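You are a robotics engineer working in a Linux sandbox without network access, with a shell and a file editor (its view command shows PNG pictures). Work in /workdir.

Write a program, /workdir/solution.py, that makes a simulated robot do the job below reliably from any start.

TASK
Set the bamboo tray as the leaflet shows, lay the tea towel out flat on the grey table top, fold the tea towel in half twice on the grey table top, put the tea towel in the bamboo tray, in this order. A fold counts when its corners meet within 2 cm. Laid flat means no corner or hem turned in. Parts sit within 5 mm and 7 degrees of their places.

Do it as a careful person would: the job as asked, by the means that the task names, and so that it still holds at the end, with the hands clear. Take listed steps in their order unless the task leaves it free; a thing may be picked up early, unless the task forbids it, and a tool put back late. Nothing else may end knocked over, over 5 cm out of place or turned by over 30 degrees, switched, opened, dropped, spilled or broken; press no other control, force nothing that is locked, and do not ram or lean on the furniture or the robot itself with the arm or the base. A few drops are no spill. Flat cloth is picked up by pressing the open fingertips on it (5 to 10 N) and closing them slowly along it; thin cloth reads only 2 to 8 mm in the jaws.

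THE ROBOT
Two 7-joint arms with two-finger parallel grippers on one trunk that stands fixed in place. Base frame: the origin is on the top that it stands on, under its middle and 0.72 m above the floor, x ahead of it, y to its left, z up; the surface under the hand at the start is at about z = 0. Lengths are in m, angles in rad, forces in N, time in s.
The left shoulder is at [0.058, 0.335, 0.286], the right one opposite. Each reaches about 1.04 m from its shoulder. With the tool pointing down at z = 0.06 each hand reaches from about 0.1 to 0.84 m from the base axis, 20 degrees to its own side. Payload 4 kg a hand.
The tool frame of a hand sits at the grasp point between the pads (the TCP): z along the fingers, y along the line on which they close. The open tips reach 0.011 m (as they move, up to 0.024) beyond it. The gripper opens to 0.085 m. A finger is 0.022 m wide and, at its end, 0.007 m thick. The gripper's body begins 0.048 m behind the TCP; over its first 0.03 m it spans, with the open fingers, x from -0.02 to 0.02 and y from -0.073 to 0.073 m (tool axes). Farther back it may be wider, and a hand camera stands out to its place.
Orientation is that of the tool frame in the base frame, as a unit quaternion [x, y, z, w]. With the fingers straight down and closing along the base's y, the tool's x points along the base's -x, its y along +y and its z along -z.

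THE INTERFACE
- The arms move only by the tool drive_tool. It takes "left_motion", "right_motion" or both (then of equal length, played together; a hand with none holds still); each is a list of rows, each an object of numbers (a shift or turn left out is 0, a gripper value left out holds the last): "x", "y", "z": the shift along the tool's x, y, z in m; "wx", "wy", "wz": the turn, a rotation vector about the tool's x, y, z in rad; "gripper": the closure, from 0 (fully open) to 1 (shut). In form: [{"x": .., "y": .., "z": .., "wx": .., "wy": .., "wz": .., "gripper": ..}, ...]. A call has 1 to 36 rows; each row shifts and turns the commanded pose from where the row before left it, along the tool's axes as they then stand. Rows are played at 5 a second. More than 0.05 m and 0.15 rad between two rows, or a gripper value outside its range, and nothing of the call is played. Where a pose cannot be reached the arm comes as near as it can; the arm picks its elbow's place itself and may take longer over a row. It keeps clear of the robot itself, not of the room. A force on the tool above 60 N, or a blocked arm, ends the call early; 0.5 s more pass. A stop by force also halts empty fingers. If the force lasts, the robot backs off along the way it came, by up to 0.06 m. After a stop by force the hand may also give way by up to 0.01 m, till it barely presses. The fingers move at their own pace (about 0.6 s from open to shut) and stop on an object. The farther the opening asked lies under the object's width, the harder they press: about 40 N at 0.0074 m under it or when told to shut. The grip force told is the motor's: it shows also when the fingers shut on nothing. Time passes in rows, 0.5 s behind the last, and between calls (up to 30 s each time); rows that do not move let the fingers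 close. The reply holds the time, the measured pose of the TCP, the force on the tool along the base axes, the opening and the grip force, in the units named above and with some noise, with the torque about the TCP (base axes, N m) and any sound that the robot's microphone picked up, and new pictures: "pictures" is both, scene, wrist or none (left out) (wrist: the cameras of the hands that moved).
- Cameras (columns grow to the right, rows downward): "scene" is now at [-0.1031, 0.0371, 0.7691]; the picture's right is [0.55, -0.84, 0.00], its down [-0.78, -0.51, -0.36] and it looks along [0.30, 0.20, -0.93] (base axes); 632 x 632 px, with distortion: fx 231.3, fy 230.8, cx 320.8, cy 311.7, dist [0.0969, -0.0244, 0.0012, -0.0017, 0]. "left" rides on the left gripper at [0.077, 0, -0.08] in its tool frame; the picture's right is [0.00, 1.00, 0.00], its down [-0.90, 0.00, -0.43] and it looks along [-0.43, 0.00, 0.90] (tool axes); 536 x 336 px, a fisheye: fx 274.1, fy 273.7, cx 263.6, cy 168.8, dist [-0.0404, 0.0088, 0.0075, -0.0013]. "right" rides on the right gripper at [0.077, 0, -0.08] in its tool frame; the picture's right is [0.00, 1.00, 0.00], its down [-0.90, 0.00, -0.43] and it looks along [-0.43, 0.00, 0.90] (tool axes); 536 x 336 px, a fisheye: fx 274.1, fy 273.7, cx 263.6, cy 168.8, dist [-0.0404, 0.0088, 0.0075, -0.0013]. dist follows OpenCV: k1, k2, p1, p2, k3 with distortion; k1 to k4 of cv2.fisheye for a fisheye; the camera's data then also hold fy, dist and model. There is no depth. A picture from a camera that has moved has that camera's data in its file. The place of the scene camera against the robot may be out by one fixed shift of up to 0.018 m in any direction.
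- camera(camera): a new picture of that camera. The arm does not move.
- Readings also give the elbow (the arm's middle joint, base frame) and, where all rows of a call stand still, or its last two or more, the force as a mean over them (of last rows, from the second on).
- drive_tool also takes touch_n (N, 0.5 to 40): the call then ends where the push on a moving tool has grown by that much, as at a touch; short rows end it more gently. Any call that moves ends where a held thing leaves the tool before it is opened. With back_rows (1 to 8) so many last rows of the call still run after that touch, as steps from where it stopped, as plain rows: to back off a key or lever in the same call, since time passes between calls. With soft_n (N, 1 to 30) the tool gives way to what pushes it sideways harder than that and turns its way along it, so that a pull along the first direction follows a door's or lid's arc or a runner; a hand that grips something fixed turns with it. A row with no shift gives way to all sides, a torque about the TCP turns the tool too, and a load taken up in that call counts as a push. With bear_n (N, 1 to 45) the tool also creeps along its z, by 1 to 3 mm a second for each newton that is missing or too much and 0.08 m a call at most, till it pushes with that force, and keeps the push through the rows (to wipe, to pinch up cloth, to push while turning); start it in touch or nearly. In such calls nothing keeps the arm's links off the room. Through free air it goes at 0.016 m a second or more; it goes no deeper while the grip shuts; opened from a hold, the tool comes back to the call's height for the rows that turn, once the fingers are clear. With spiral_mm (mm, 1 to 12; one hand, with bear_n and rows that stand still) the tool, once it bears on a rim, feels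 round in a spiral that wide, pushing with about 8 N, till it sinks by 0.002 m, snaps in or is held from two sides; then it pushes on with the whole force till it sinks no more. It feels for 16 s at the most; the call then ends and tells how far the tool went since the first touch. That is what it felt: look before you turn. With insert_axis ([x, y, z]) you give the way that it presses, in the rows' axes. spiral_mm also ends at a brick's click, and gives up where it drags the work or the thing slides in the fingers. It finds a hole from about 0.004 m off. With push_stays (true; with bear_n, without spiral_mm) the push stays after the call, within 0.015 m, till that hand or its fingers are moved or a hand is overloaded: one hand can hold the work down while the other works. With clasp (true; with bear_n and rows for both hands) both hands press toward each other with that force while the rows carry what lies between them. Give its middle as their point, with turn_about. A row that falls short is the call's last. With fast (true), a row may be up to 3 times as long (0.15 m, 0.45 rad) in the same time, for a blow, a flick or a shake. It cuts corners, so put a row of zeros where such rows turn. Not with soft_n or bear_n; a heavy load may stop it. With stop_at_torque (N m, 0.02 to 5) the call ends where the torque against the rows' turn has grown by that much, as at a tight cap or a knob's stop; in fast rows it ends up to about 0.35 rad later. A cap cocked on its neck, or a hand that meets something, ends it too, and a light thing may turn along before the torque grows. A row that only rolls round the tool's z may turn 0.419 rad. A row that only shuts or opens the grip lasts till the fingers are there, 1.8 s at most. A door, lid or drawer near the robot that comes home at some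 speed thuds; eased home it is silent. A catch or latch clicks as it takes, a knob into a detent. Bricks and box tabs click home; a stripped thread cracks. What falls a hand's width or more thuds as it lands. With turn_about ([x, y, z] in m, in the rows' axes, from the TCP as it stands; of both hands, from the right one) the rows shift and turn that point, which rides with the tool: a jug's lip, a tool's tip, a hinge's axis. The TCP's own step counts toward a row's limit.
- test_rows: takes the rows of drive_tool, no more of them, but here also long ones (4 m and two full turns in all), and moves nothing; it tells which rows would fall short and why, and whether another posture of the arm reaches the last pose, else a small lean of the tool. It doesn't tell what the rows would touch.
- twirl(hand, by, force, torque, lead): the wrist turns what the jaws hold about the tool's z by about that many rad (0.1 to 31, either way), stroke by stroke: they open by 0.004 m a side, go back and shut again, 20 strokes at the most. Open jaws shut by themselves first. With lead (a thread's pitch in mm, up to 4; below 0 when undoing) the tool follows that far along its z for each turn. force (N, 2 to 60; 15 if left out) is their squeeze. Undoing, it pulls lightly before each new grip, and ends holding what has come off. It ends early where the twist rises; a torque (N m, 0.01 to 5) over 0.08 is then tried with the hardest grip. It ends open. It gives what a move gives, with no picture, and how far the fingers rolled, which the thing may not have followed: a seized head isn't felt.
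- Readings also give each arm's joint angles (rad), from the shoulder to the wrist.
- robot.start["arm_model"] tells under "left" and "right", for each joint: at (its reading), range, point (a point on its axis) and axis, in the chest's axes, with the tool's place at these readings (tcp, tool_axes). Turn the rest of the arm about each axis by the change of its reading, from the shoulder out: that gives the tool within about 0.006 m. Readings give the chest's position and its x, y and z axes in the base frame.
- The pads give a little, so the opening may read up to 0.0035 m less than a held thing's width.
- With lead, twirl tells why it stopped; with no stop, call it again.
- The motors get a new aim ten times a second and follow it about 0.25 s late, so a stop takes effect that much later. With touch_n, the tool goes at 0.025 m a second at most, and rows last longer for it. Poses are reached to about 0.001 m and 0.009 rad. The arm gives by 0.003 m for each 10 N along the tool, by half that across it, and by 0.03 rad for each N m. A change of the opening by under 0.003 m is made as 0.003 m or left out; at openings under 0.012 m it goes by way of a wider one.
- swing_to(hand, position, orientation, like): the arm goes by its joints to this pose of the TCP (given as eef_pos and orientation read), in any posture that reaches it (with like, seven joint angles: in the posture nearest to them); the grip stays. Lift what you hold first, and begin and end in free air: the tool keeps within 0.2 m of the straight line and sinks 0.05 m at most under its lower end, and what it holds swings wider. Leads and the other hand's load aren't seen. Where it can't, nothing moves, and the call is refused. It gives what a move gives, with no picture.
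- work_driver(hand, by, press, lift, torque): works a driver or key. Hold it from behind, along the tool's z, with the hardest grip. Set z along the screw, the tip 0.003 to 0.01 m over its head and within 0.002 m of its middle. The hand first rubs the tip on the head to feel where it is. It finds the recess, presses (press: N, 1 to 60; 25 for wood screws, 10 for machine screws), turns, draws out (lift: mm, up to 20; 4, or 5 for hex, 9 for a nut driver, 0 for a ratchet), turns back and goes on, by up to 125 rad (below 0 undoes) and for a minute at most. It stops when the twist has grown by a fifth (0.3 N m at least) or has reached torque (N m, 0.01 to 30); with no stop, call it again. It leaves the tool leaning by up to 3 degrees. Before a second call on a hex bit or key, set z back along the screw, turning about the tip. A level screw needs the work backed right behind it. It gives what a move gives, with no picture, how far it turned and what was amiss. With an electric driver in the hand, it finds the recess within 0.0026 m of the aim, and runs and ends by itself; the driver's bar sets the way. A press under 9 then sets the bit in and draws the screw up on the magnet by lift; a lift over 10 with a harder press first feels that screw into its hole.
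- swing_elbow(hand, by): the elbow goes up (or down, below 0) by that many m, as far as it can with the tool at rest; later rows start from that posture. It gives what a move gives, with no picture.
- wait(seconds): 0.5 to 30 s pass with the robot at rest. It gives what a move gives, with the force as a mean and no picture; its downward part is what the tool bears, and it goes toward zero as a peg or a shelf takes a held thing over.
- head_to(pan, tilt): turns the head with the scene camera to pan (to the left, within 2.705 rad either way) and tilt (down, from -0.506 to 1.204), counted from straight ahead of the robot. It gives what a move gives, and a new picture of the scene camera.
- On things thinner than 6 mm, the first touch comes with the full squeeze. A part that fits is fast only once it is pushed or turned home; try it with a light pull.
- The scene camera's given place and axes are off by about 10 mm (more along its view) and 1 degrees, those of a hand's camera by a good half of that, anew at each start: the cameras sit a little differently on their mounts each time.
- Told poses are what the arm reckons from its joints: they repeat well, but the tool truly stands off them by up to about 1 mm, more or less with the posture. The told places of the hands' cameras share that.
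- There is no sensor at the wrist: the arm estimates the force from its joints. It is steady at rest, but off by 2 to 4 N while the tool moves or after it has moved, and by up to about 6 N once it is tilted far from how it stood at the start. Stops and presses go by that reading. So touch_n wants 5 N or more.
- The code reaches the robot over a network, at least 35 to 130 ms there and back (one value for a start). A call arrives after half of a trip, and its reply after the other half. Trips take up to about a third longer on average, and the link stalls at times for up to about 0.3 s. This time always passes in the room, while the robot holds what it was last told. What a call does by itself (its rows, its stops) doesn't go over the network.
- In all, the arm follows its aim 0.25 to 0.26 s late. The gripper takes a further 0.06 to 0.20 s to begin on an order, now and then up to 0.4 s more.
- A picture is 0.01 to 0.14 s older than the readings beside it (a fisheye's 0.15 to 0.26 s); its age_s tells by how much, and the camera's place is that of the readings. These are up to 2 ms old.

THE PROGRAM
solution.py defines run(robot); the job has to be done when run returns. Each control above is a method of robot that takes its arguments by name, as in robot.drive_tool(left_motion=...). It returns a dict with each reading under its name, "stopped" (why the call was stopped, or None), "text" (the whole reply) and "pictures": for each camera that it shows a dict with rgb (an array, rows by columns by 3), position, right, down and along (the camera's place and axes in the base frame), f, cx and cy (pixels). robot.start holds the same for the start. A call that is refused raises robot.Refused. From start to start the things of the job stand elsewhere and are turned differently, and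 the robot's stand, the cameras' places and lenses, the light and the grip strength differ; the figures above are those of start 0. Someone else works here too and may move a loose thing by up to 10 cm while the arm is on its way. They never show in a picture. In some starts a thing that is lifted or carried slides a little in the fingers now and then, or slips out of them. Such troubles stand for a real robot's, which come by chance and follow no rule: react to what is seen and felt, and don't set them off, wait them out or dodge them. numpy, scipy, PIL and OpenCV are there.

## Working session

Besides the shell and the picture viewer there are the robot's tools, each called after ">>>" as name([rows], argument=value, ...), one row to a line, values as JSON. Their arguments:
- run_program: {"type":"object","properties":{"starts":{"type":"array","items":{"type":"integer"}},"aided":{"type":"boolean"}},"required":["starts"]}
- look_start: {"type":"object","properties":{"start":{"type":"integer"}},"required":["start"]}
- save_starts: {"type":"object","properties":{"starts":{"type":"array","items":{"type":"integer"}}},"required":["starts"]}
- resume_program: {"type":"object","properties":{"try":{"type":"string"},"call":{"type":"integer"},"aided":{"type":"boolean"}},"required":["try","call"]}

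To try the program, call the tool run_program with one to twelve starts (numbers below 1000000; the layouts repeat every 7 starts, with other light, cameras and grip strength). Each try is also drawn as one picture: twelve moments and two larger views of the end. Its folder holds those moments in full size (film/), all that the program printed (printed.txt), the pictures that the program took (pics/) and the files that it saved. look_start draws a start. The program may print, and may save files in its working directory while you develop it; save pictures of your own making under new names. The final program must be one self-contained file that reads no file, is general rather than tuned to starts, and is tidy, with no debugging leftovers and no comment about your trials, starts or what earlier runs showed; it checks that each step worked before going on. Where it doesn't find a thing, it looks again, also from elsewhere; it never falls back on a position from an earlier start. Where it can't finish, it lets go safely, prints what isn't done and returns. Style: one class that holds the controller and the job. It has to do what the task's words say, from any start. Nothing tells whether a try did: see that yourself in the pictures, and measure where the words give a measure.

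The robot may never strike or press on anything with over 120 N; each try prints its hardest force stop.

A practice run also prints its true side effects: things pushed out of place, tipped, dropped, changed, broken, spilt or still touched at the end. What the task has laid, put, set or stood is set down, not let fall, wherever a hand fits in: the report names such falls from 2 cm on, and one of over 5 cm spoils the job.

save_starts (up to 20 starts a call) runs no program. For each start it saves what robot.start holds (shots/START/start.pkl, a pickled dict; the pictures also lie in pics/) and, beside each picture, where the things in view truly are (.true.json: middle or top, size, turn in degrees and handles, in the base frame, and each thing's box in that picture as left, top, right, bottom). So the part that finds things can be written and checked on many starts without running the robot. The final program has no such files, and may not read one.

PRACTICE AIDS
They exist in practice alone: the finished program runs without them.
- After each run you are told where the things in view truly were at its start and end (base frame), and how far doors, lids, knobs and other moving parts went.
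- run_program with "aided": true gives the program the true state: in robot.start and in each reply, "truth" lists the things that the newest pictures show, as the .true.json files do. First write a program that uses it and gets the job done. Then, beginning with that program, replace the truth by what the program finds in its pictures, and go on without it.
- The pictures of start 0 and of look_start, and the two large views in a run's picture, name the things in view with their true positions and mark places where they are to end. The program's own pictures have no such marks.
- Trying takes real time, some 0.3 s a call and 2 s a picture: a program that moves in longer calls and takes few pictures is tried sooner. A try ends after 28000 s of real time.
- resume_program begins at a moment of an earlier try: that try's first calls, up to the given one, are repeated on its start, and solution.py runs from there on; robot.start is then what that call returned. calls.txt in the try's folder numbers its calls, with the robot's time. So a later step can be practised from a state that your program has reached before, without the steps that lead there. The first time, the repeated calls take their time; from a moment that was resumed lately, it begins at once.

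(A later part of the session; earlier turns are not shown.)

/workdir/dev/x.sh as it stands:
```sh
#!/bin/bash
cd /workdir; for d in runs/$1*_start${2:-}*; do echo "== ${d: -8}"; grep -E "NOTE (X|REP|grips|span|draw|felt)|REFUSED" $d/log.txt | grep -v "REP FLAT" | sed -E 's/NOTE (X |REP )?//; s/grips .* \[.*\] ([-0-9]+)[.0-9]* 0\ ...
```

>>> run_program(starts=[134,135,136,137,138,139,140,141,142,143,144,145], aided=true)

```text
start 134: the program ran to its end; ended at 980 s after 446 calls; force stops 0; side effects: none; picture: runs/070_start134/film.png
truly, at the start (base frame, m): brewing cup middle [0.396, 0.122, 0.037], turned 40.0 degrees; steel infuser middle [0.274, 0.019, 0.032], turned 40.0 degrees; china lid middle [0.396, 0.014, 0.021], turned 40.0 degrees; tasting bowl middle [0.327, -0.044, 0.027], turned 40.0 degrees; sample jar middle [0.459, 0.064, 0.032], turned 40.0 degrees; sand timer middle [0.332, 0.074, 0.042], turned 40.0 degrees; tea towel middle [0.589, 0.655, 0.017], its own corners [[0.648, 0.542, 0.001], [0.747, 0.611, 0.001], [0.558, 0.821, 0.001], [0.446, 0.727, 0.001]], 43% lying open; grey table top top [0.235, 0.288, 0.0], turned -135.0 degrees; bamboo tray top [0.589, 0.309, 0.006], turned 45.0 degrees; tasting leaflet middle [0.227, 0.585, 0.133], turned 46.0 degrees; bamboo tray middle [0.56, 0.338, 0.012], turned 45.0 degrees; short parts board middle [0.361, 0.04, 0.003], turned 40.0 degrees
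truly, at the end (base frame, m): brewing cup middle [0.416, 0.355, 0.037], turned 69.0 degrees; steel infuser middle [0.416, 0.354, 0.052], turned 89.0 degrees; china lid middle [0.415, 0.353, 0.086], turned 69.0 degrees; tasting bowl middle [0.47, 0.41, 0.027], turned 69.0 degrees; sample jar middle [0.518, 0.459, 0.032], turned 74.0 degrees; sand timer middle [0.555, 0.497, 0.042], turned 70.0 degrees; tea towel middle [0.33, 0.061, 0.002], its own corners [[0.098, 0.019, 0.006], [0.308, -0.158, 0.001], [0.549, 0.097, 0.001], [0.33, 0.216, 0.001]], 97% lying open; grey table top top [0.235, 0.288, 0.0], turned -135.0 degrees; bamboo tray top [0.591, 0.312, 0.006], turned 45.0 degrees; bamboo tray middle [0.562, 0.341, 0.012], turned 45.0 degrees; tasting leaflet middle [0.227, 0.585, 0.133], turned 46.0 degrees
Not done: the tea towel is not folded and in the tray (time).
Not done: the parts board is not back in its place (the parts board was not found).

start 135: the program ran to its end; ended at 973 s after 456 calls; force stops 0; side effects: none; picture: runs/070_start135/film.png
truly, at the start (base frame, m): brewing cup middle [0.408, 0.128, 0.037], turned 36.0 degrees; steel infuser middle [0.279, 0.033, 0.032], turned 36.0 degrees; china lid middle [0.4, 0.02, 0.021], turned 36.0 degrees; tasting bowl middle [0.328, -0.033, 0.027], turned 36.0 degrees; sample jar middle [0.467, 0.065, 0.032], turned 36.0 degrees; sand timer middle [0.341, 0.084, 0.042], turned 36.0 degrees; tea towel middle [0.589, 0.655, 0.017], its own corners [[0.648, 0.542, 0.001], [0.747, 0.611, 0.001], [0.558, 0.821, 0.001], [0.446, 0.727, 0.001]], 43% lying open; grey table top top [0.235, 0.288, 0.0], turned -135.0 degrees; bamboo tray top [0.589, 0.309, 0.006], turned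 45.0 degrees; short parts board middle [0.367, 0.048, 0.003], turned 36.0 degrees; tasting leaflet middle [0.219, 0.565, 0.133], turned 40.0 degrees; bamboo tray middle [0.56, 0.338, 0.012], turned 45.0 degrees
truly, at the end (base frame, m): brewing cup middle [0.414, 0.354, 0.037], turned 65.0 degrees; steel infuser middle [0.414, 0.354, 0.052], turned 85.0 degrees; china lid middle [0.415, 0.354, 0.086], turned 70.0 degrees; tasting bowl middle [0.468, 0.41, 0.027], turned 65.0 degrees; sample jar middle [0.517, 0.458, 0.032], turned 65.0 degrees; sand timer middle [0.555, 0.495, 0.042], turned 64.0 degrees; tea towel middle [0.371, 0.199, 0.012], its own corners [[0.21, 0.072, 0.014], [0.438, 0.122, 0.007], [0.514, 0.192, 0.035], [0.356, 0.327, 0.019]], 56% lying open; grey table top top [0.235, 0.288, 0.0], turned -135.0 degrees; bamboo tray top [0.589, 0.309, 0.006], turned 45.0 degrees; bamboo tray middle [0.56, 0.338, 0.012], turned 45.0 degrees; tasting leaflet middle [0.219, 0.565, 0.133], turned 40.0 degrees
Not done: the tea towel is not folded and in the tray (time).
Not done: the parts board is not back in its place (the parts board was not found).

start 136: the program ran to its end; ended at 30 s after 19 calls; force stops 0; side effects: none; picture: runs/070_start136/film.png
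truly, at the start (base frame, m): brewing cup middle [0.368, 0.116, 0.037], turned 48.0 degrees; steel infuser middle [0.261, -0.003, 0.032], turned 48.0 degrees; china lid middle [0.382, 0.009, 0.021], turned 48.0 degrees; tasting bowl middle [0.322, -0.058, 0.027], turned 48.0 degrees; sample jar middle [0.438, 0.066, 0.032], turned 48.0 degrees; sand timer middle [0.311, 0.06, 0.042], turned 48.0 degrees; tea towel middle [0.588, 0.655, 0.017], its own corners [[0.648, 0.542, 0.001], [0.746, 0.611, 0.001], [0.558, 0.821, 0.001], [0.446, 0.727, 0.001]], 43% lying open; grey table top top [0.235, 0.289, 0.0], turned -135.0 degrees; bamboo tray top [0.589, 0.309, 0.006], turned 45.0 degrees; short parts board middle [0.344, 0.03, 0.003], turned 48.0 degrees; tasting leaflet middle [0.204, 0.595, 0.133], turned 58.0 degrees; bamboo tray middle [0.56, 0.338, 0.012], turned 45.0 degrees
truly, at the end (base frame, m): brewing cup middle [0.368, 0.116, 0.037], turned 48.0 degrees; steel infuser middle [0.261, -0.003, 0.032], turned 48.0 degrees; china lid middle [0.382, 0.009, 0.021], turned 48.0 degrees; tasting bowl middle [0.322, -0.058, 0.027], turned 48.0 degrees; sample jar middle [0.438, 0.066, 0.032], turned 48.0 degrees; sand timer middle [0.311, 0.06, 0.042], turned 48.0 degrees; tea towel middle [0.588, 0.655, 0.017], its own corners [[0.648, 0.542, 0.001], [0.746, 0.611, 0.001], [0.558, 0.821, 0.001], [0.446, 0.727, 0.001]], 43% lying open; grey table top top [0.235, 0.289, 0.0], turned -135.0 degrees; bamboo tray top [0.589, 0.309, 0.006], turned 45.0 degrees; bamboo tray middle [0.56, 0.338, 0.012], turned 45.0 degrees; tasting leaflet middle [0.204, 0.595, 0.133], turned 58.0 degrees
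Not done: the tray is not set, nor the tea towel folded and put in it (the tray's wells could not be measured).

start 137: the program ran to its end; ended at 983 s after 467 calls; force stops 0; side effects: none; picture: runs/070_start137/film.png
truly, at the start (base frame, m): brewing cup middle [0.408, 0.124, 0.037], turned 40.0 degrees; steel infuser middle [0.286, 0.02, 0.032], turned 40.0 degrees; china lid middle [0.408, 0.016, 0.021], turned 40.0 degrees; tasting bowl middle [0.339, -0.042, 0.027], turned 40.0 degrees; sample jar middle [0.471, 0.065, 0.032], turned 40.0 degrees; sand timer middle [0.344, 0.076, 0.042], turned 40.0 degrees; tea towel middle [0.589, 0.655, 0.017], its own corners [[0.648, 0.542, 0.001], [0.747, 0.611, 0.001], [0.558, 0.821, 0.001], [0.446, 0.727, 0.001]], 43% lying open; grey table top top [0.235, 0.288, 0.0], turned -135.0 degrees; bamboo tray top [0.589, 0.309, 0.006], turned 45.0 degrees; short parts board middle [0.373, 0.041, 0.003], turned 40.0 degrees; tasting leaflet middle [0.189, 0.62, 0.133], turned 41.0 degrees; bamboo tray middle [0.56, 0.338, 0.012], turned 45.0 degrees
truly, at the end (base frame, m): brewing cup middle [0.414, 0.353, 0.037], turned 75.0 degrees; steel infuser middle [0.415, 0.351, 0.052], turned 92.0 degrees; china lid middle [0.415, 0.352, 0.086], turned 68.0 degrees; tasting bowl middle [0.468, 0.409, 0.027], turned 71.0 degrees; sample jar middle [0.518, 0.458, 0.032], turned 70.0 degrees; sand timer middle [0.555, 0.494, 0.042], turned 69.0 degrees; tea towel middle [0.381, 0.196, 0.01], its own corners [[0.277, 0.059, 0.004], [0.465, 0.094, 0.011], [0.442, 0.162, 0.027], [0.32, 0.342, 0.001]], 47% lying open; grey table top top [0.235, 0.288, 0.0], turned -135.0 degrees; bamboo tray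 top [0.589, 0.309, 0.006], turned 45.0 degrees; bamboo tray middle [0.56, 0.338, 0.012], turned 45.0 degrees; tasting leaflet middle [0.189, 0.62, 0.133], turned 41.0 degrees
Not done: the tea towel is not folded and in the tray (time).
Not done: the parts board is not back in its place (the parts board was not found).

start 138: the program ran to its end; ended at 968 s after 447 calls; force stops 0; side effects: none; picture: runs/070_start138/film.png
truly, at the start (base frame, m): brewing cup middle [0.388, 0.118, 0.037], turned 35.0 degrees; steel infuser middle [0.258, 0.025, 0.032], turned 35.0 degrees; china lid middle [0.379, 0.01, 0.021], turned 35.0 degrees; tasting bowl middle [0.306, -0.042, 0.027], turned 35.0 degrees; sample jar middle [0.446, 0.054, 0.032], turned 35.0 degrees; sand timer middle [0.32, 0.075, 0.042], turned 35.0 degrees; tea towel middle [0.589, 0.655, 0.017], its own corners [[0.648, 0.542, 0.001], [0.747, 0.611, 0.001], [0.558, 0.821, 0.001], [0.446, 0.727, 0.001]], 43% lying open; grey table top top [0.235, 0.288, 0.0], turned -135.0 degrees; bamboo tray top [0.589, 0.309, 0.006], turned 45.0 degrees; tasting leaflet middle [0.224, 0.575, 0.133], turned 53.0 degrees; short parts board middle [0.346, 0.039, 0.003], turned 35.0 degrees
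truly, at the end (base frame, m): brewing cup middle [0.413, 0.354, 0.037], turned 63.0 degrees; steel infuser middle [0.412, 0.353, 0.052], turned 90.0 degrees; china lid middle [0.413, 0.352, 0.086], turned 67.0 degrees; tasting bowl middle [0.469, 0.41, 0.027], turned 65.0 degrees; sample jar middle [0.518, 0.458, 0.032], turned 64.0 degrees; sand timer middle [0.554, 0.495, 0.042], turned 64.0 degrees; tea towel middle [0.263, 0.149, 0.01], its own corners [[0.358, 0.301, 0.015], [0.324, 0.114, 0.01], [0.208, -0.044, 0.007], [0.224, 0.063, 0.002]], 47% lying open; grey table top top [0.235, 0.288, 0.0], turned -135.0 degrees; bamboo tray top [0.589, 0.309, 0.006], turned 45.0 degrees; bamboo tray middle [0.56, 0.338, 0.012], turned 45.0 degrees; tasting leaflet middle [0.224, 0.575, 0.133], turned 53.0 degrees
Not done: the tea towel is not folded and in the tray (time).

start 139: the program ran to its end; ended at 972 s after 479 calls; force stops 0; side effects: none; picture: runs/070_start139/film.png
truly, at the start (base frame, m): brewing cup middle [0.402, 0.113, 0.037], turned 34.0 degrees; steel infuser middle [0.27, 0.023, 0.032], turned 34.0 degrees; china lid middle [0.391, 0.006, 0.021], turned 34.0 degrees; tasting bowl middle [0.316, -0.045, 0.027], turned 34.0 degrees; sample jar middle [0.458, 0.048, 0.032], turned 34.0 degrees; sand timer middle [0.333, 0.072, 0.042], turned 34.0 degrees; tea towel middle [0.588, 0.655, 0.017], its own corners [[0.648, 0.542, 0.001], [0.746, 0.611, 0.001], [0.558, 0.821, 0.001], [0.446, 0.727, 0.001]], 43% lying open; grey table top top [0.235, 0.289, 0.0], turned -135.0 degrees; bamboo tray top [0.589, 0.309, 0.006], turned 45.0 degrees; short parts board middle [0.359, 0.035, 0.003], turned 34.0 degrees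; tasting leaflet middle [0.206, 0.612, 0.133], turned 45.0 degrees; bamboo tray middle [0.56, 0.338, 0.012], turned 45.0 degrees
truly, at the end (base frame, m): brewing cup middle [0.413, 0.352, 0.037], turned 63.0 degrees; steel infuser middle [0.412, 0.352, 0.052], turned 83.0 degrees; china lid middle [0.413, 0.352, 0.086], turned 60.0 degrees; tasting bowl middle [0.469, 0.409, 0.027], turned 63.0 degrees; sample jar middle [0.518, 0.457, 0.032], turned 63.0 degrees; sand timer middle [0.555, 0.495, 0.042], turned 62.0 degrees; tea towel middle [0.404, 0.172, 0.009], its own corners [[0.531, -0.019, -0.004], [0.526, 0.188, 0.001], [0.247, 0.329, 0.009], [0.458, 0.255, 0.025]], 44% lying open; grey table top top [0.235, 0.289, 0.0], turned -135.0 degrees; bamboo tray top [0.589, 0.309, 0.006], turned 45.0 degrees; bamboo tray middle [0.56, 0.338, 0.012], turned 45.0 degrees; tasting leaflet middle [0.206, 0.612, 0.133], turned 45.0 degrees
Not done: the tea towel is not folded and in the tray (time).

start 140: the program ran to its end; ended at 754 s after 387 calls; force stops 0; side effects: none; picture: runs/070_start140/film.png
truly, at the start (base frame, m): brewing cup middle [0.418, 0.117, 0.037], turned 32.0 degrees; steel infuser middle [0.283, 0.031, 0.032], turned 32.0 degrees; china lid middle [0.403, 0.01, 0.021], turned 32.0 degrees; tasting bowl middle [0.327, -0.038, 0.027], turned 32.0 degrees; sample jar middle [0.472, 0.051, 0.032], turned 32.0 degrees; sand timer middle [0.348, 0.079, 0.042], turned 32.0 degrees; tea towel middle [0.588, 0.655, 0.017], its own corners [[0.648, 0.542, 0.001], [0.746, 0.611, 0.001], [0.558, 0.821, 0.001], [0.446, 0.727, 0.001]], 43% lying open; grey table top top [0.235, 0.289, 0.0], turned -135.0 degrees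; bamboo tray top [0.589, 0.309, 0.006], turned 45.0 degrees; short parts board middle [0.372, 0.041, 0.003], turned 32.0 degrees; tasting leaflet middle [0.189, 0.602, 0.133], turned 45.0 degrees; bamboo tray middle [0.56, 0.338, 0.012], turned 45.0 degrees
truly, at the end (base frame, m): brewing cup middle [0.414, 0.353, 0.037], turned 61.0 degrees; steel infuser middle [0.412, 0.352, 0.052], turned 91.0 degrees; china lid middle [0.413, 0.352, 0.086], turned 61.0 degrees; tasting bowl middle [0.469, 0.409, 0.027], turned 61.0 degrees; sample jar middle [0.518, 0.458, 0.032], turned 57.0 degrees; sand timer middle [0.554, 0.495, 0.042], turned 61.0 degrees; tea towel middle [0.579, 0.306, 0.011], its own corners [[0.56, 0.201, 0.012], [0.553, 0.199, 0.011], [0.554, 0.2, 0.008], [0.55, 0.208, 0.007]], 27% lying open; grey table top top [0.235, 0.289, 0.0], turned -135.0 degrees; bamboo tray top [0.589, 0.309, 0.006], turned 45.0 degrees; bamboo tray middle [0.56, 0.338, 0.012], turned 45.0 degrees; tasting leaflet middle [0.189, 0.602, 0.133], turned 45.0 degrees

start 141: the program ran to its end; ended at 794 s after 406 calls; force stops 0; side effects: none; picture: runs/070_start141/film.png
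truly, at the start (base frame, m): brewing cup middle [0.396, 0.122, 0.037], turned 40.0 degrees; steel infuser middle [0.274, 0.019, 0.032], turned 40.0 degrees; china lid middle [0.396, 0.014, 0.021], turned 40.0 degrees; tasting bowl middle [0.327, -0.044, 0.027], turned 40.0 degrees; sample jar middle [0.459, 0.064, 0.032], turned 40.0 degrees; sand timer middle [0.332, 0.074, 0.042], turned 40.0 degrees; tea towel middle [0.588, 0.655, 0.017], its own corners [[0.648, 0.542, 0.001], [0.746, 0.611, 0.001], [0.558, 0.821, 0.001], [0.446, 0.727, 0.001]], 43% lying open; grey table top top [0.235, 0.289, 0.0], turned -135.0 degrees; bamboo tray top [0.589, 0.309, 0.006], turned 45.0 degrees; short parts board middle [0.361, 0.04, 0.003], turned 40.0 degrees; tasting leaflet middle [0.227, 0.585, 0.133], turned 46.0 degrees; bamboo tray middle [0.56, 0.338, 0.012], turned 45.0 degrees
truly, at the end (base frame, m): brewing cup middle [0.412, 0.355, 0.037], turned 69.0 degrees; steel infuser middle [0.414, 0.355, 0.052], turned 90.0 degrees; china lid middle [0.415, 0.355, 0.086], turned 67.0 degrees; tasting bowl middle [0.469, 0.41, 0.027], turned 69.0 degrees; sample jar middle [0.517, 0.458, 0.032], turned 69.0 degrees; sand timer middle [0.555, 0.496, 0.042], turned 73.0 degrees; tea towel middle [0.579, 0.307, 0.011], its own corners [[0.561, 0.201, 0.014], [0.558, 0.2, 0.009], [0.552, 0.2, 0.009], [0.55, 0.207, 0.007]], 27% lying open; grey table top top [0.235, 0.289, 0.0], turned -135.0 degrees; bamboo tray top [0.589, 0.31, 0.006], turned 45.0 degrees; bamboo tray middle [0.56, 0.339, 0.012], turned 45.0 degrees; tasting leaflet middle [0.227, 0.585, 0.133], turned 46.0 degrees
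Not done: the tray is no longer set (the lid no longer stands in its place).

start 142: the program ran to its end; ended at 720 s after 387 calls; force stops 0; side effects: none; picture: runs/070_start142/film.png
truly, at the start (base frame, m): brewing cup middle [0.408, 0.128, 0.037], turned 36.0 degrees; steel infuser middle [0.279, 0.033, 0.032], turned 36.0 degrees; china lid middle [0.4, 0.02, 0.021], turned 36.0 degrees; tasting bowl middle [0.328, -0.033, 0.027], turned 36.0 degrees; sample jar middle [0.467, 0.065, 0.032], turned 36.0 degrees; sand timer middle [0.341, 0.084, 0.042], turned 36.0 degrees; tea towel middle [0.589, 0.655, 0.017], its own corners [[0.648, 0.542, 0.001], [0.747, 0.611, 0.001], [0.558, 0.821, 0.001], [0.446, 0.727, 0.001]], 43% lying open; grey table top top [0.235, 0.288, 0.0], turned -135.0 degrees; bamboo tray top [0.589, 0.309, 0.006], turned 45.0 degrees; short parts board middle [0.367, 0.048, 0.003], turned 36.0 degrees; tasting leaflet middle [0.219, 0.565, 0.133], turned 40.0 degrees; bamboo tray middle [0.56, 0.338, 0.012], turned 45.0 degrees
truly, at the end (base frame, m): brewing cup middle [0.413, 0.354, 0.037], turned 65.0 degrees; steel infuser middle [0.412, 0.354, 0.052], turned 85.0 degrees; china lid middle [0.413, 0.354, 0.086], turned 68.0 degrees; tasting bowl middle [0.469, 0.409, 0.027], turned 65.0 degrees; sample jar middle [0.517, 0.458, 0.032], turned 61.0 degrees; sand timer middle [0.554, 0.495, 0.042], turned 65.0 degrees; tea towel middle [0.578, 0.307, 0.011], its own corners [[0.56, 0.202, 0.011], [0.554, 0.203, 0.011], [0.55, 0.2, 0.009], [0.548, 0.207, 0.007]], 28% lying open; grey table top top [0.235, 0.288, 0.0], turned -135.0 degrees; bamboo tray top [0.589, 0.309, 0.006], turned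 45.0 degrees; bamboo tray middle [0.56, 0.338, 0.012], turned 45.0 degrees; tasting leaflet middle [0.219, 0.565, 0.133], turned 40.0 degrees

start 143: the program ran to its end; ended at 762 s after 401 calls; force stops 0; side effects: none; picture: runs/070_start143/film.png
truly, at the start (base frame, m): brewing cup middle [0.368, 0.116, 0.037], turned 48.0 degrees; steel infuser middle [0.261, -0.003, 0.032], turned 48.0 degrees; china lid middle [0.382, 0.009, 0.021], turned 48.0 degrees; tasting bowl middle [0.322, -0.058, 0.027], turned 48.0 degrees; sample jar middle [0.438, 0.066, 0.032], turned 48.0 degrees; sand timer middle [0.311, 0.06, 0.042], turned 48.0 degrees; tea towel middle [0.588, 0.655, 0.017], its own corners [[0.648, 0.542, 0.001], [0.746, 0.611, 0.001], [0.558, 0.821, 0.001], [0.446, 0.727, 0.001]], 43% lying open; grey table top top [0.235, 0.289, 0.0], turned -135.0 degrees; bamboo tray top [0.589, 0.309, 0.006], turned 45.0 degrees; short parts board middle [0.344, 0.03, 0.003], turned 48.0 degrees; tasting leaflet middle [0.204, 0.595, 0.133], turned 58.0 degrees; bamboo tray middle [0.56, 0.338, 0.012], turned 45.0 degrees
truly, at the end (base frame, m): brewing cup middle [0.414, 0.353, 0.037], turned 77.0 degrees; steel infuser middle [0.413, 0.352, 0.052], turned 87.0 degrees; china lid middle [0.414, 0.351, 0.086], turned 74.0 degrees; tasting bowl middle [0.469, 0.408, 0.027], turned 73.0 degrees; sample jar middle [0.518, 0.458, 0.032], turned 73.0 degrees; sand timer middle [0.554, 0.494, 0.042], turned 78.0 degrees; tea towel middle [0.577, 0.303, 0.011], its own corners [[0.557, 0.197, 0.012], [0.556, 0.196, 0.01], [0.553, 0.196, 0.009], [0.552, 0.204, 0.007]], 27% lying open; grey table top top [0.235, 0.289, 0.0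], turned -135.0 degrees; bamboo tray top [0.589, 0.309, 0.006], turned 45.0 degrees; bamboo tray middle [0.56, 0.338, 0.012], turned 45.0 degrees; tasting leaflet middle [0.204, 0.595, 0.133], turned 58.0 degrees

start 144: the program ran to its end; ended at 695 s after 369 calls; force stops 0; side effects: none; picture: runs/070_start144/film.png
truly, at the start (base frame, m): brewing cup middle [0.408, 0.124, 0.037], turned 40.0 degrees; steel infuser middle [0.286, 0.02, 0.032], turned 40.0 degrees; china lid middle [0.408, 0.016, 0.021], turned 40.0 degrees; tasting bowl middle [0.339, -0.042, 0.027], turned 40.0 degrees; sample jar middle [0.471, 0.065, 0.032], turned 40.0 degrees; sand timer middle [0.344, 0.076, 0.042], turned 40.0 degrees; tea towel middle [0.589, 0.655, 0.017], its own corners [[0.648, 0.542, 0.001], [0.747, 0.611, 0.001], [0.558, 0.821, 0.001], [0.446, 0.727, 0.001]], 43% lying open; grey table top top [0.235, 0.288, 0.0], turned -135.0 degrees; bamboo tray top [0.589, 0.309, 0.006], turned 45.0 degrees; short parts board middle [0.373, 0.041, 0.003], turned 40.0 degrees; bamboo tray middle [0.56, 0.338, 0.012], turned 45.0 degrees; tasting leaflet middle [0.189, 0.62, 0.133], turned 41.0 degrees
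truly, at the end (base frame, m): brewing cup middle [0.414, 0.355, 0.037], turned 69.0 degrees; steel infuser middle [0.413, 0.354, 0.052], turned 89.0 degrees; china lid middle [0.414, 0.354, 0.086], turned 69.0 degrees; tasting bowl middle [0.469, 0.41, 0.027], turned 69.0 degrees; sample jar middle [0.518, 0.458, 0.032], turned 69.0 degrees; sand timer middle [0.555, 0.496, 0.042], turned 70.0 degrees; tea towel middle [0.581, 0.315, 0.011], its own corners [[0.562, 0.212, 0.016], [0.555, 0.208, 0.009], [0.56, 0.207, 0.007], [0.555, 0.214, 0.007]], 27% lying open; grey table top top [0.235, 0.288, 0.0], turned -135.0 degrees; bamboo tray top [0.589, 0.309, 0.006], turned 45.0 degrees; bamboo tray middle [0.56, 0.338, 0.012], turned 45.0 degrees; tasting leaflet middle [0.189, 0.62, 0.133], turned 41.0 degrees

start 145: the program ran to its end; ended at 660 s after 370 calls; force stops 0; side effects: none; picture: runs/070_start145/film.png
truly, at the start (base frame, m): brewing cup middle [0.388, 0.118, 0.037], turned 35.0 degrees; steel infuser middle [0.258, 0.025, 0.032], turned 35.0 degrees; china lid middle [0.379, 0.01, 0.021], turned 35.0 degrees; tasting bowl middle [0.306, -0.042, 0.027], turned 35.0 degrees; sample jar middle [0.446, 0.054, 0.032], turned 35.0 degrees; sand timer middle [0.32, 0.075, 0.042], turned 35.0 degrees; tea towel middle [0.588, 0.655, 0.017], its own corners [[0.648, 0.542, 0.001], [0.746, 0.611, 0.001], [0.558, 0.821, 0.001], [0.446, 0.727, 0.001]], 43% lying open; grey table top top [0.235, 0.289, 0.0], turned -135.0 degrees; bamboo tray top [0.589, 0.309, 0.006], turned 45.0 degrees; short parts board middle [0.346, 0.039, 0.003], turned 35.0 degrees; tasting leaflet middle [0.223, 0.575, 0.133], turned 53.0 degrees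; bamboo tray middle [0.56, 0.338, 0.012], turned 45.0 degrees
truly, at the end (base frame, m): brewing cup middle [0.412, 0.354, 0.037], turned 63.0 degrees; steel infuser middle [0.412, 0.353, 0.052], turned 84.0 degrees; china lid middle [0.412, 0.353, 0.086], turned 64.0 degrees; tasting bowl middle [0.468, 0.41, 0.027], turned 64.0 degrees; sample jar middle [0.517, 0.458, 0.032], turned 64.0 degrees; sand timer middle [0.554, 0.495, 0.042], turned 64.0 degrees; tea towel middle [0.586, 0.303, 0.012], its own corners [[0.572, 0.192, 0.007], [0.566, 0.199, 0.009], [0.566, 0.199, 0.007], [0.546, 0.267, 0.007]], 27% lying open; grey table top top [0.235, 0.289, 0.0], turned -135.0 degrees; bamboo tray top [0.589, 0.309, 0.006], turned 45.0 degrees; bamboo tray middle [0.56, 0.338, 0.012], turned 45.0 degrees; tasting leaflet middle [0.223, 0.575, 0.133], turned 53.0 degrees
```

```bash
cd /workdir; sed -i 's/NOTE (X|REP|grips|span|draw|felt)/NOTE (X|REP|grips|span|draw|felt|straddle)/; s/s\/draw\.\*\/draw\/;/s\/draw.*\/draw\/; s\/straddle (.)[a-z]* 0\\.0(..).*\/\\1\\2\/;/' dev/x.sh; dev/x.sh 070 | grep -v -E "^  (SUB|open1|TURNED)" | cut -c1-330
```

```text
== start134
draw .47 g68:38 s42 .61 g81:30 l68 s31 .75 g16:23 s25 .78 g-7:26 s26 .83 g-2:29 s28 .45 g51:34 s41 .46 g75:28 l59 s29 .71 g21:27 s28 .89 g3:29 s30
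  open 377 0:-1/-4/z10 1*1/-3/z1 2*3/2/z1 3:61/-23/z1 seen 25/19 R
  iron 389 0:-3/-3/z7 1*2/-3/z1 2*3/2/z1 3:61/-19/z1 seen 25/22 R g1:32 s32
  open 406 0:-2/-3/z6 1*2/-4/z1 2*-1/-1/z1 3:61/-21/z1 seen 24/22 R
  iron 422 0:-2/-6/z6 1*2/-0/z1 2*-1/-2/z1 3:63/-19/z1 seen 26/24  done 980.4 
== start135
draw .47 g65:38 s42 .58 g80:30 l38 s31 .93 g7:31 s30
  open 287 0*-4/2/z1 1:3/-2/z13 2:2/1/z10 3*5/6/z3 seen 1/5  g1:31 s32
  open 304 0*-2/1/z1 1:4/-3/z13 2:2/2/z9 3*33/-12/z1 seen 15/24 R
  iron 320 0*-3/2/z1 1:0/-2/z9 2:8/-8/z17 3*38/-6/z1 seen 15/5  g-4:30 s31
  open 337 0*-2/1/z1 1:1/-2/z9 2:2/-2/z8 3*44/2/z1 seen 14/10 R
  iron 353 0*-3/2/z1 1:1/-2/z9 2:4/-1/z11 3*43/2/z1 seen 16/11 R g0:30 s30
  open 371 0*-4/1/z1 1:2/-3/z9 2:4/-4/z11 3*53/6/z3 seen 23/18  g-1:27 s28
  open 388 0*-5/2/z1 1:0/-3/z9 2:0/-3/z11 3*53/-9/z2 seen 20/17  g1:27 s27 .9 g1:24 s24 .86 done 973.0 
== start136
done 30.2 
== start137
draw .47 g61:38 s42 .55 g71:30 l38 s33 .83 g-4:26 s26 .88 g0:31 s32 .87 g2:32 s32 .86 g10:31 s31 .88 g-4:29 s30
  open 342 0:-2/-1/z1 1*16/-9/z6 2*3/-1/z1 3:12/-5/z14 seen 9/12 R
  iron 362 0:0/-2/z1 1*10/-7/z8 2*2/-1/z1 3:6/-2/z11 seen 6/10 R
  FOLD1 379 01:11/-4|12 23:33/16|36 z [18 15 13 12] 0.54 0.021 folded [18.0 3.0] 9.0 [3.0 9.0] draw .62 g67:35 .6 g28:26 s27 .74 done 983.0 
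== start138
draw .48 g66:38 s42 .59 g80:30 l44 s31
  open 252 0:-2/2/z2 1*10/-6/z16 2*9/8/z23 3:0/1/z3 seen 4/7 R
  iron 264 0:-2/1/z2 1*6/-3/z12 2*5/4/z9 3:1/1/z3 seen 1/8 R
  FOLD1 281 01:0/11|17 23:-20/-8|23 z [1 14 8 1] 0.5 0.02 folded [0.0 -11.0] 12.0 [4.0 9.0] draw .38 g57:21 s28 .72 g10:25 s26 .7 g4:23 s22 .67 draw .32 draw .35 g50:34 .35 g36:25 s28 .47 done 967.7 
== start139
draw .49 g66:38 s42 .59 g77:30 l58 s32
  open 252 0:-1/3/z2 1*8/-3/z16 2*11/6/z26 3:2/-1/z4 seen 12/8 R
  iron 264 0:-0/2/z2 1*5/-1/z10 2*2/4/z12 3:2/-0/z4 seen 23/3  g6:30 s31
  open 281 0*-0/1/z1 1:4/-1/z9 2:2/3/z10 3*6/5/z5 seen 2/3 R
  iron 293 0*0/2/z1 1:3/0/z9 2:3/1/z13 3*6/4/z5 seen 3/5 R
  FOLD1 310 01:1/-5|9 23:1/1|14 z [2 10 15 1] 0.52 0.019 folded [6.0 -4.0] 4.0 [4.0 9.0] felt 0.0014
  FOLD2 340 01:0/6|6 02:1/11|12 03:4/11|15 12:1/6|7 13:4/6|11 23:3/0|6 z [10 9 6 1] 0.27 0.023 folded [3.0 2.0] 10.0 [3.0 4.0]
  STOWED 370 01:-7/6|9 02:-16/6|18 03:-15/11|19 12:-9/1|9 13:-8/5|11 23:1/4|6 z [13 13 11 7] 0.28 0.027 folded [-0.0 3.0] 14.0 [5.0 4.0] draw .25 draw .25 draw .29 draw .36 g59:35 s39 .47 done 972.4 
== start140
draw .47 g67:38 s42 .58 g82:30 l54 s32
  open 252 0:-2/1/z1 1*7/-1/z12 2*0/3/z4 3:2/0/z4 seen 2/4  g8:30 s31
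  open 270 0:-2/1/z1 1*2/-0/z8 2*0/1/z4 3:3/1/z4 seen 1/4 R
  iron 282 0:0/0/z1 1*2/0/z8 2*0/1/z4 3:3/0/z4 seen 2/4 R
  FOLD1 299 01:-1/-1|9 23:9/1|10 z [1 10 5 1] 0.53 0.018 folded [5.0 -4.0] 4.0 [4.0 9.0] felt 0.0
  FOLD2 329 01:-2/4|5 02:-3/0|5 03:6/-2|8 12:-1/-4|4 13:8/-6|11 23:9/-2|9 z [6 4 2 1] 0.27 0.027 folded [2.0 -2.0] 0.0 [3.0 4.0]
  STOWED 359 01:-6/4|7 02:-5/4|7 03:-2/12|13 12:1/0|3 13:4/8|10 23:3/8|9 z [12 11 8 7] 0.27 0.032 folded [-8.0 -2.0] 2.0 [4.0 3.0] done 753.7 
== start141
draw .48 g68:38 s42 .6 g83:30 l59 s31
  open 271 0:-3/3/z1 1*7/-3/z17 2*7/3/z17 3:-0/-1/z4 seen 4/2  g10:30 s31
  open 289 0:-1/3/z1 1*3/0/z9 2*2/2/z9 3:4/1/z4 seen 2/4 R
  iron 301 0:-1/1/z1 1*1/1/z8 2*1/2/z8 3:3/2/z4 seen 2/4 R
  FOLD1 318 01:-1/-1|9 23:6/-0|10 z [1 10 9 1] 0.53 0.019 folded [4.0 -9.0] 1.0 [4.0 9.0] felt -0.0003
  FOLD2 348 01:-3/0|7 02:-1/3|8 03:7/0|11 12:1/3|3 13:10/0|10 23:8/-3|9 z [10 4 3 1] 0.27 0.026 folded [-1.0 -1.0] 0.0 [3.0 4.0]
  STOWED 378 01:-3/1|6 02:-7/6|10 03:-4/12|14 12:-4/4|6 13:-1/11|11 23:4/6|8 z [14 9 9 7] 0.27 0.032 folded [-8.0 -1.0] 0.0 [4.0 3.0] done 794.1 
== start142
draw .46 g67:38 s42 .6 g78:31 l63 s32
  open 252 0:-2/3/z1 1*5/-1/z14 2*8/8/z18 3:2/1/z3 seen 3/6  g8:30 s31
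  open 270 0:-1/2/z1 1*2/2/z7 2*4/1/z9 3:4/1/z3 seen 2/4 R
  iron 282 0:-1/3/z1 1*3/0/z8 2*3/2/z9 3:3/-0/z3 seen 2/3 R
  FOLD1 299 01:1/-2|8 23:4/3|11 z [1 9 11 1] 0.52 0.019 folded [5.0 -6.0] 3.0 [4.0 9.0] felt -0.0003
  FOLD2 329 01:-1/2|2 02:0/4|5 03:7/3|10 12:1/2|3 13:8/1|10 23:7/-1|8 z [8 7 5 1] 0.26 0.025 folded [-2.0 1.0] 0.0 [3.0 4.0]
  STOWED 359 01:-4/5|6 02:-8/6|10 03:-5/12|14 12:-5/1|5 13:-1/7|8 23:4/6|8 z [11 11 9 7] 0.28 0.033 folded [-6.0 1.0] 4.0 [4.0 3.0] done 719.6 
== start143
draw .47 g70:38 s42 .59 g76:31 l41 s32
  open 284 0:1/2/z1 1*6/-1/z15 2*4/6/z15 3:2/0/z3 seen 3/4 R
  iron 296 0:0/2/z1 1*3/1/z10 2*1/4/z11 3:3/1/z3 seen 2/4 R
  FOLD1 313 01:-4/1|11 23:2/-4|11 z [1 11 11 1] 0.52 0.019 folded [6.0 -7.0] 5.0 [4.0 9.0] felt 0.0002
  FOLD2 343 01:-4/-1|5 02:-3/-1|5 03:2/-6|9 12:1/-1|1 13:6/-6|9 23:5/-5|7 z [7 4 3 1] 0.26 0.03 folded [-2.0 -5.0] 0.0 [3.0 4.0]
  STOWED 373 01:-1/-0|2 02:-4/2|5 03:1/8|10 12:-2/2|3 13:3/8|9 23:5/6|8 z [12 10 9 7] 0.27 0.034 folded [-10.0 -3.0] 0.0 [4.0 3.0] done 761.5 
== start144
draw .49 g65:39 s42 .59 g82:30 l38 s30
  open 252 0:-3/3/z3 1*5/-3/z14 2*0/0/z1 3:3/1/z3 seen 2/3 R
  iron 264 0:-2/3/z3 1*2/-1/z10 2*1/-1/z3 3:3/1/z3 seen 2/3 R
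  FOLD1 281 01:-4/-2|11 23:8/1|9 z [1 11 2 1] 0.53 0.019 folded [7.0 -4.0] 2.0 [4.0 9.0] felt -0.0003
  FOLD2 311 01:-5/5|12 02:-9/-2|14 03:-1/-2|11 12:-4/-7|8 13:4/-7|8 23:8/-0|8 z [12 2 1 1] 0.27 0.027 folded [-3.0 3.0] 6.0 [3.0 4.0]
  STOWED 341 01:-8/2|11 02:-5/-2|10 03:-4/6|12 12:3/-4|5 13:4/4|6 23:1/8|9 z [16 9 7 7] 0.27 0.03 folded [-5.0 -1.0] 5.0 [4.0 3.0] done 694.9 
== start145
draw .49 g69:38 s42 .58 g79:31 l49 s32
  open 252 0:-2/2/z1 1*9/-2/z15 2*8/10/z18 3:0/0/z2 seen 8/5 R
  iron 264 0:-3/1/z1 1*7/-2/z10 2*6/9/z16 3:1/1/z2 seen 3/8 
  FOLD1 281 01:7/4|13 23:59/-36|69 z [1 11 8 1] 0.48 0.025 folded [4.0 -12.0] 8.0 [4.0 9.0] felt -0.0009
  FOLD2 311 01:6/-2|7 02:4/-4|6 03:67/-35|76 12:-2/-2|3 13:61/-33|69 23:63/-30|70 z [2 2 1 1] 0.27 0.028 folded [1.0 -1.0] 0.0 [3.0 4.0]
  STOWED 341 01:1/9|9 02:1/9|9 03:35/71|79 12:0/0|2 13:34/62|71 23:34/62|71 z [7 9 7 7] 0.27 0.041 folded [-6.0 -6.0] 0.0 [4.0 3.0] 355 swing_to REFUSED it found no way there; nothing moved 370 swing_to REFUSED it found no way there; nothing moved done 660.3 
```

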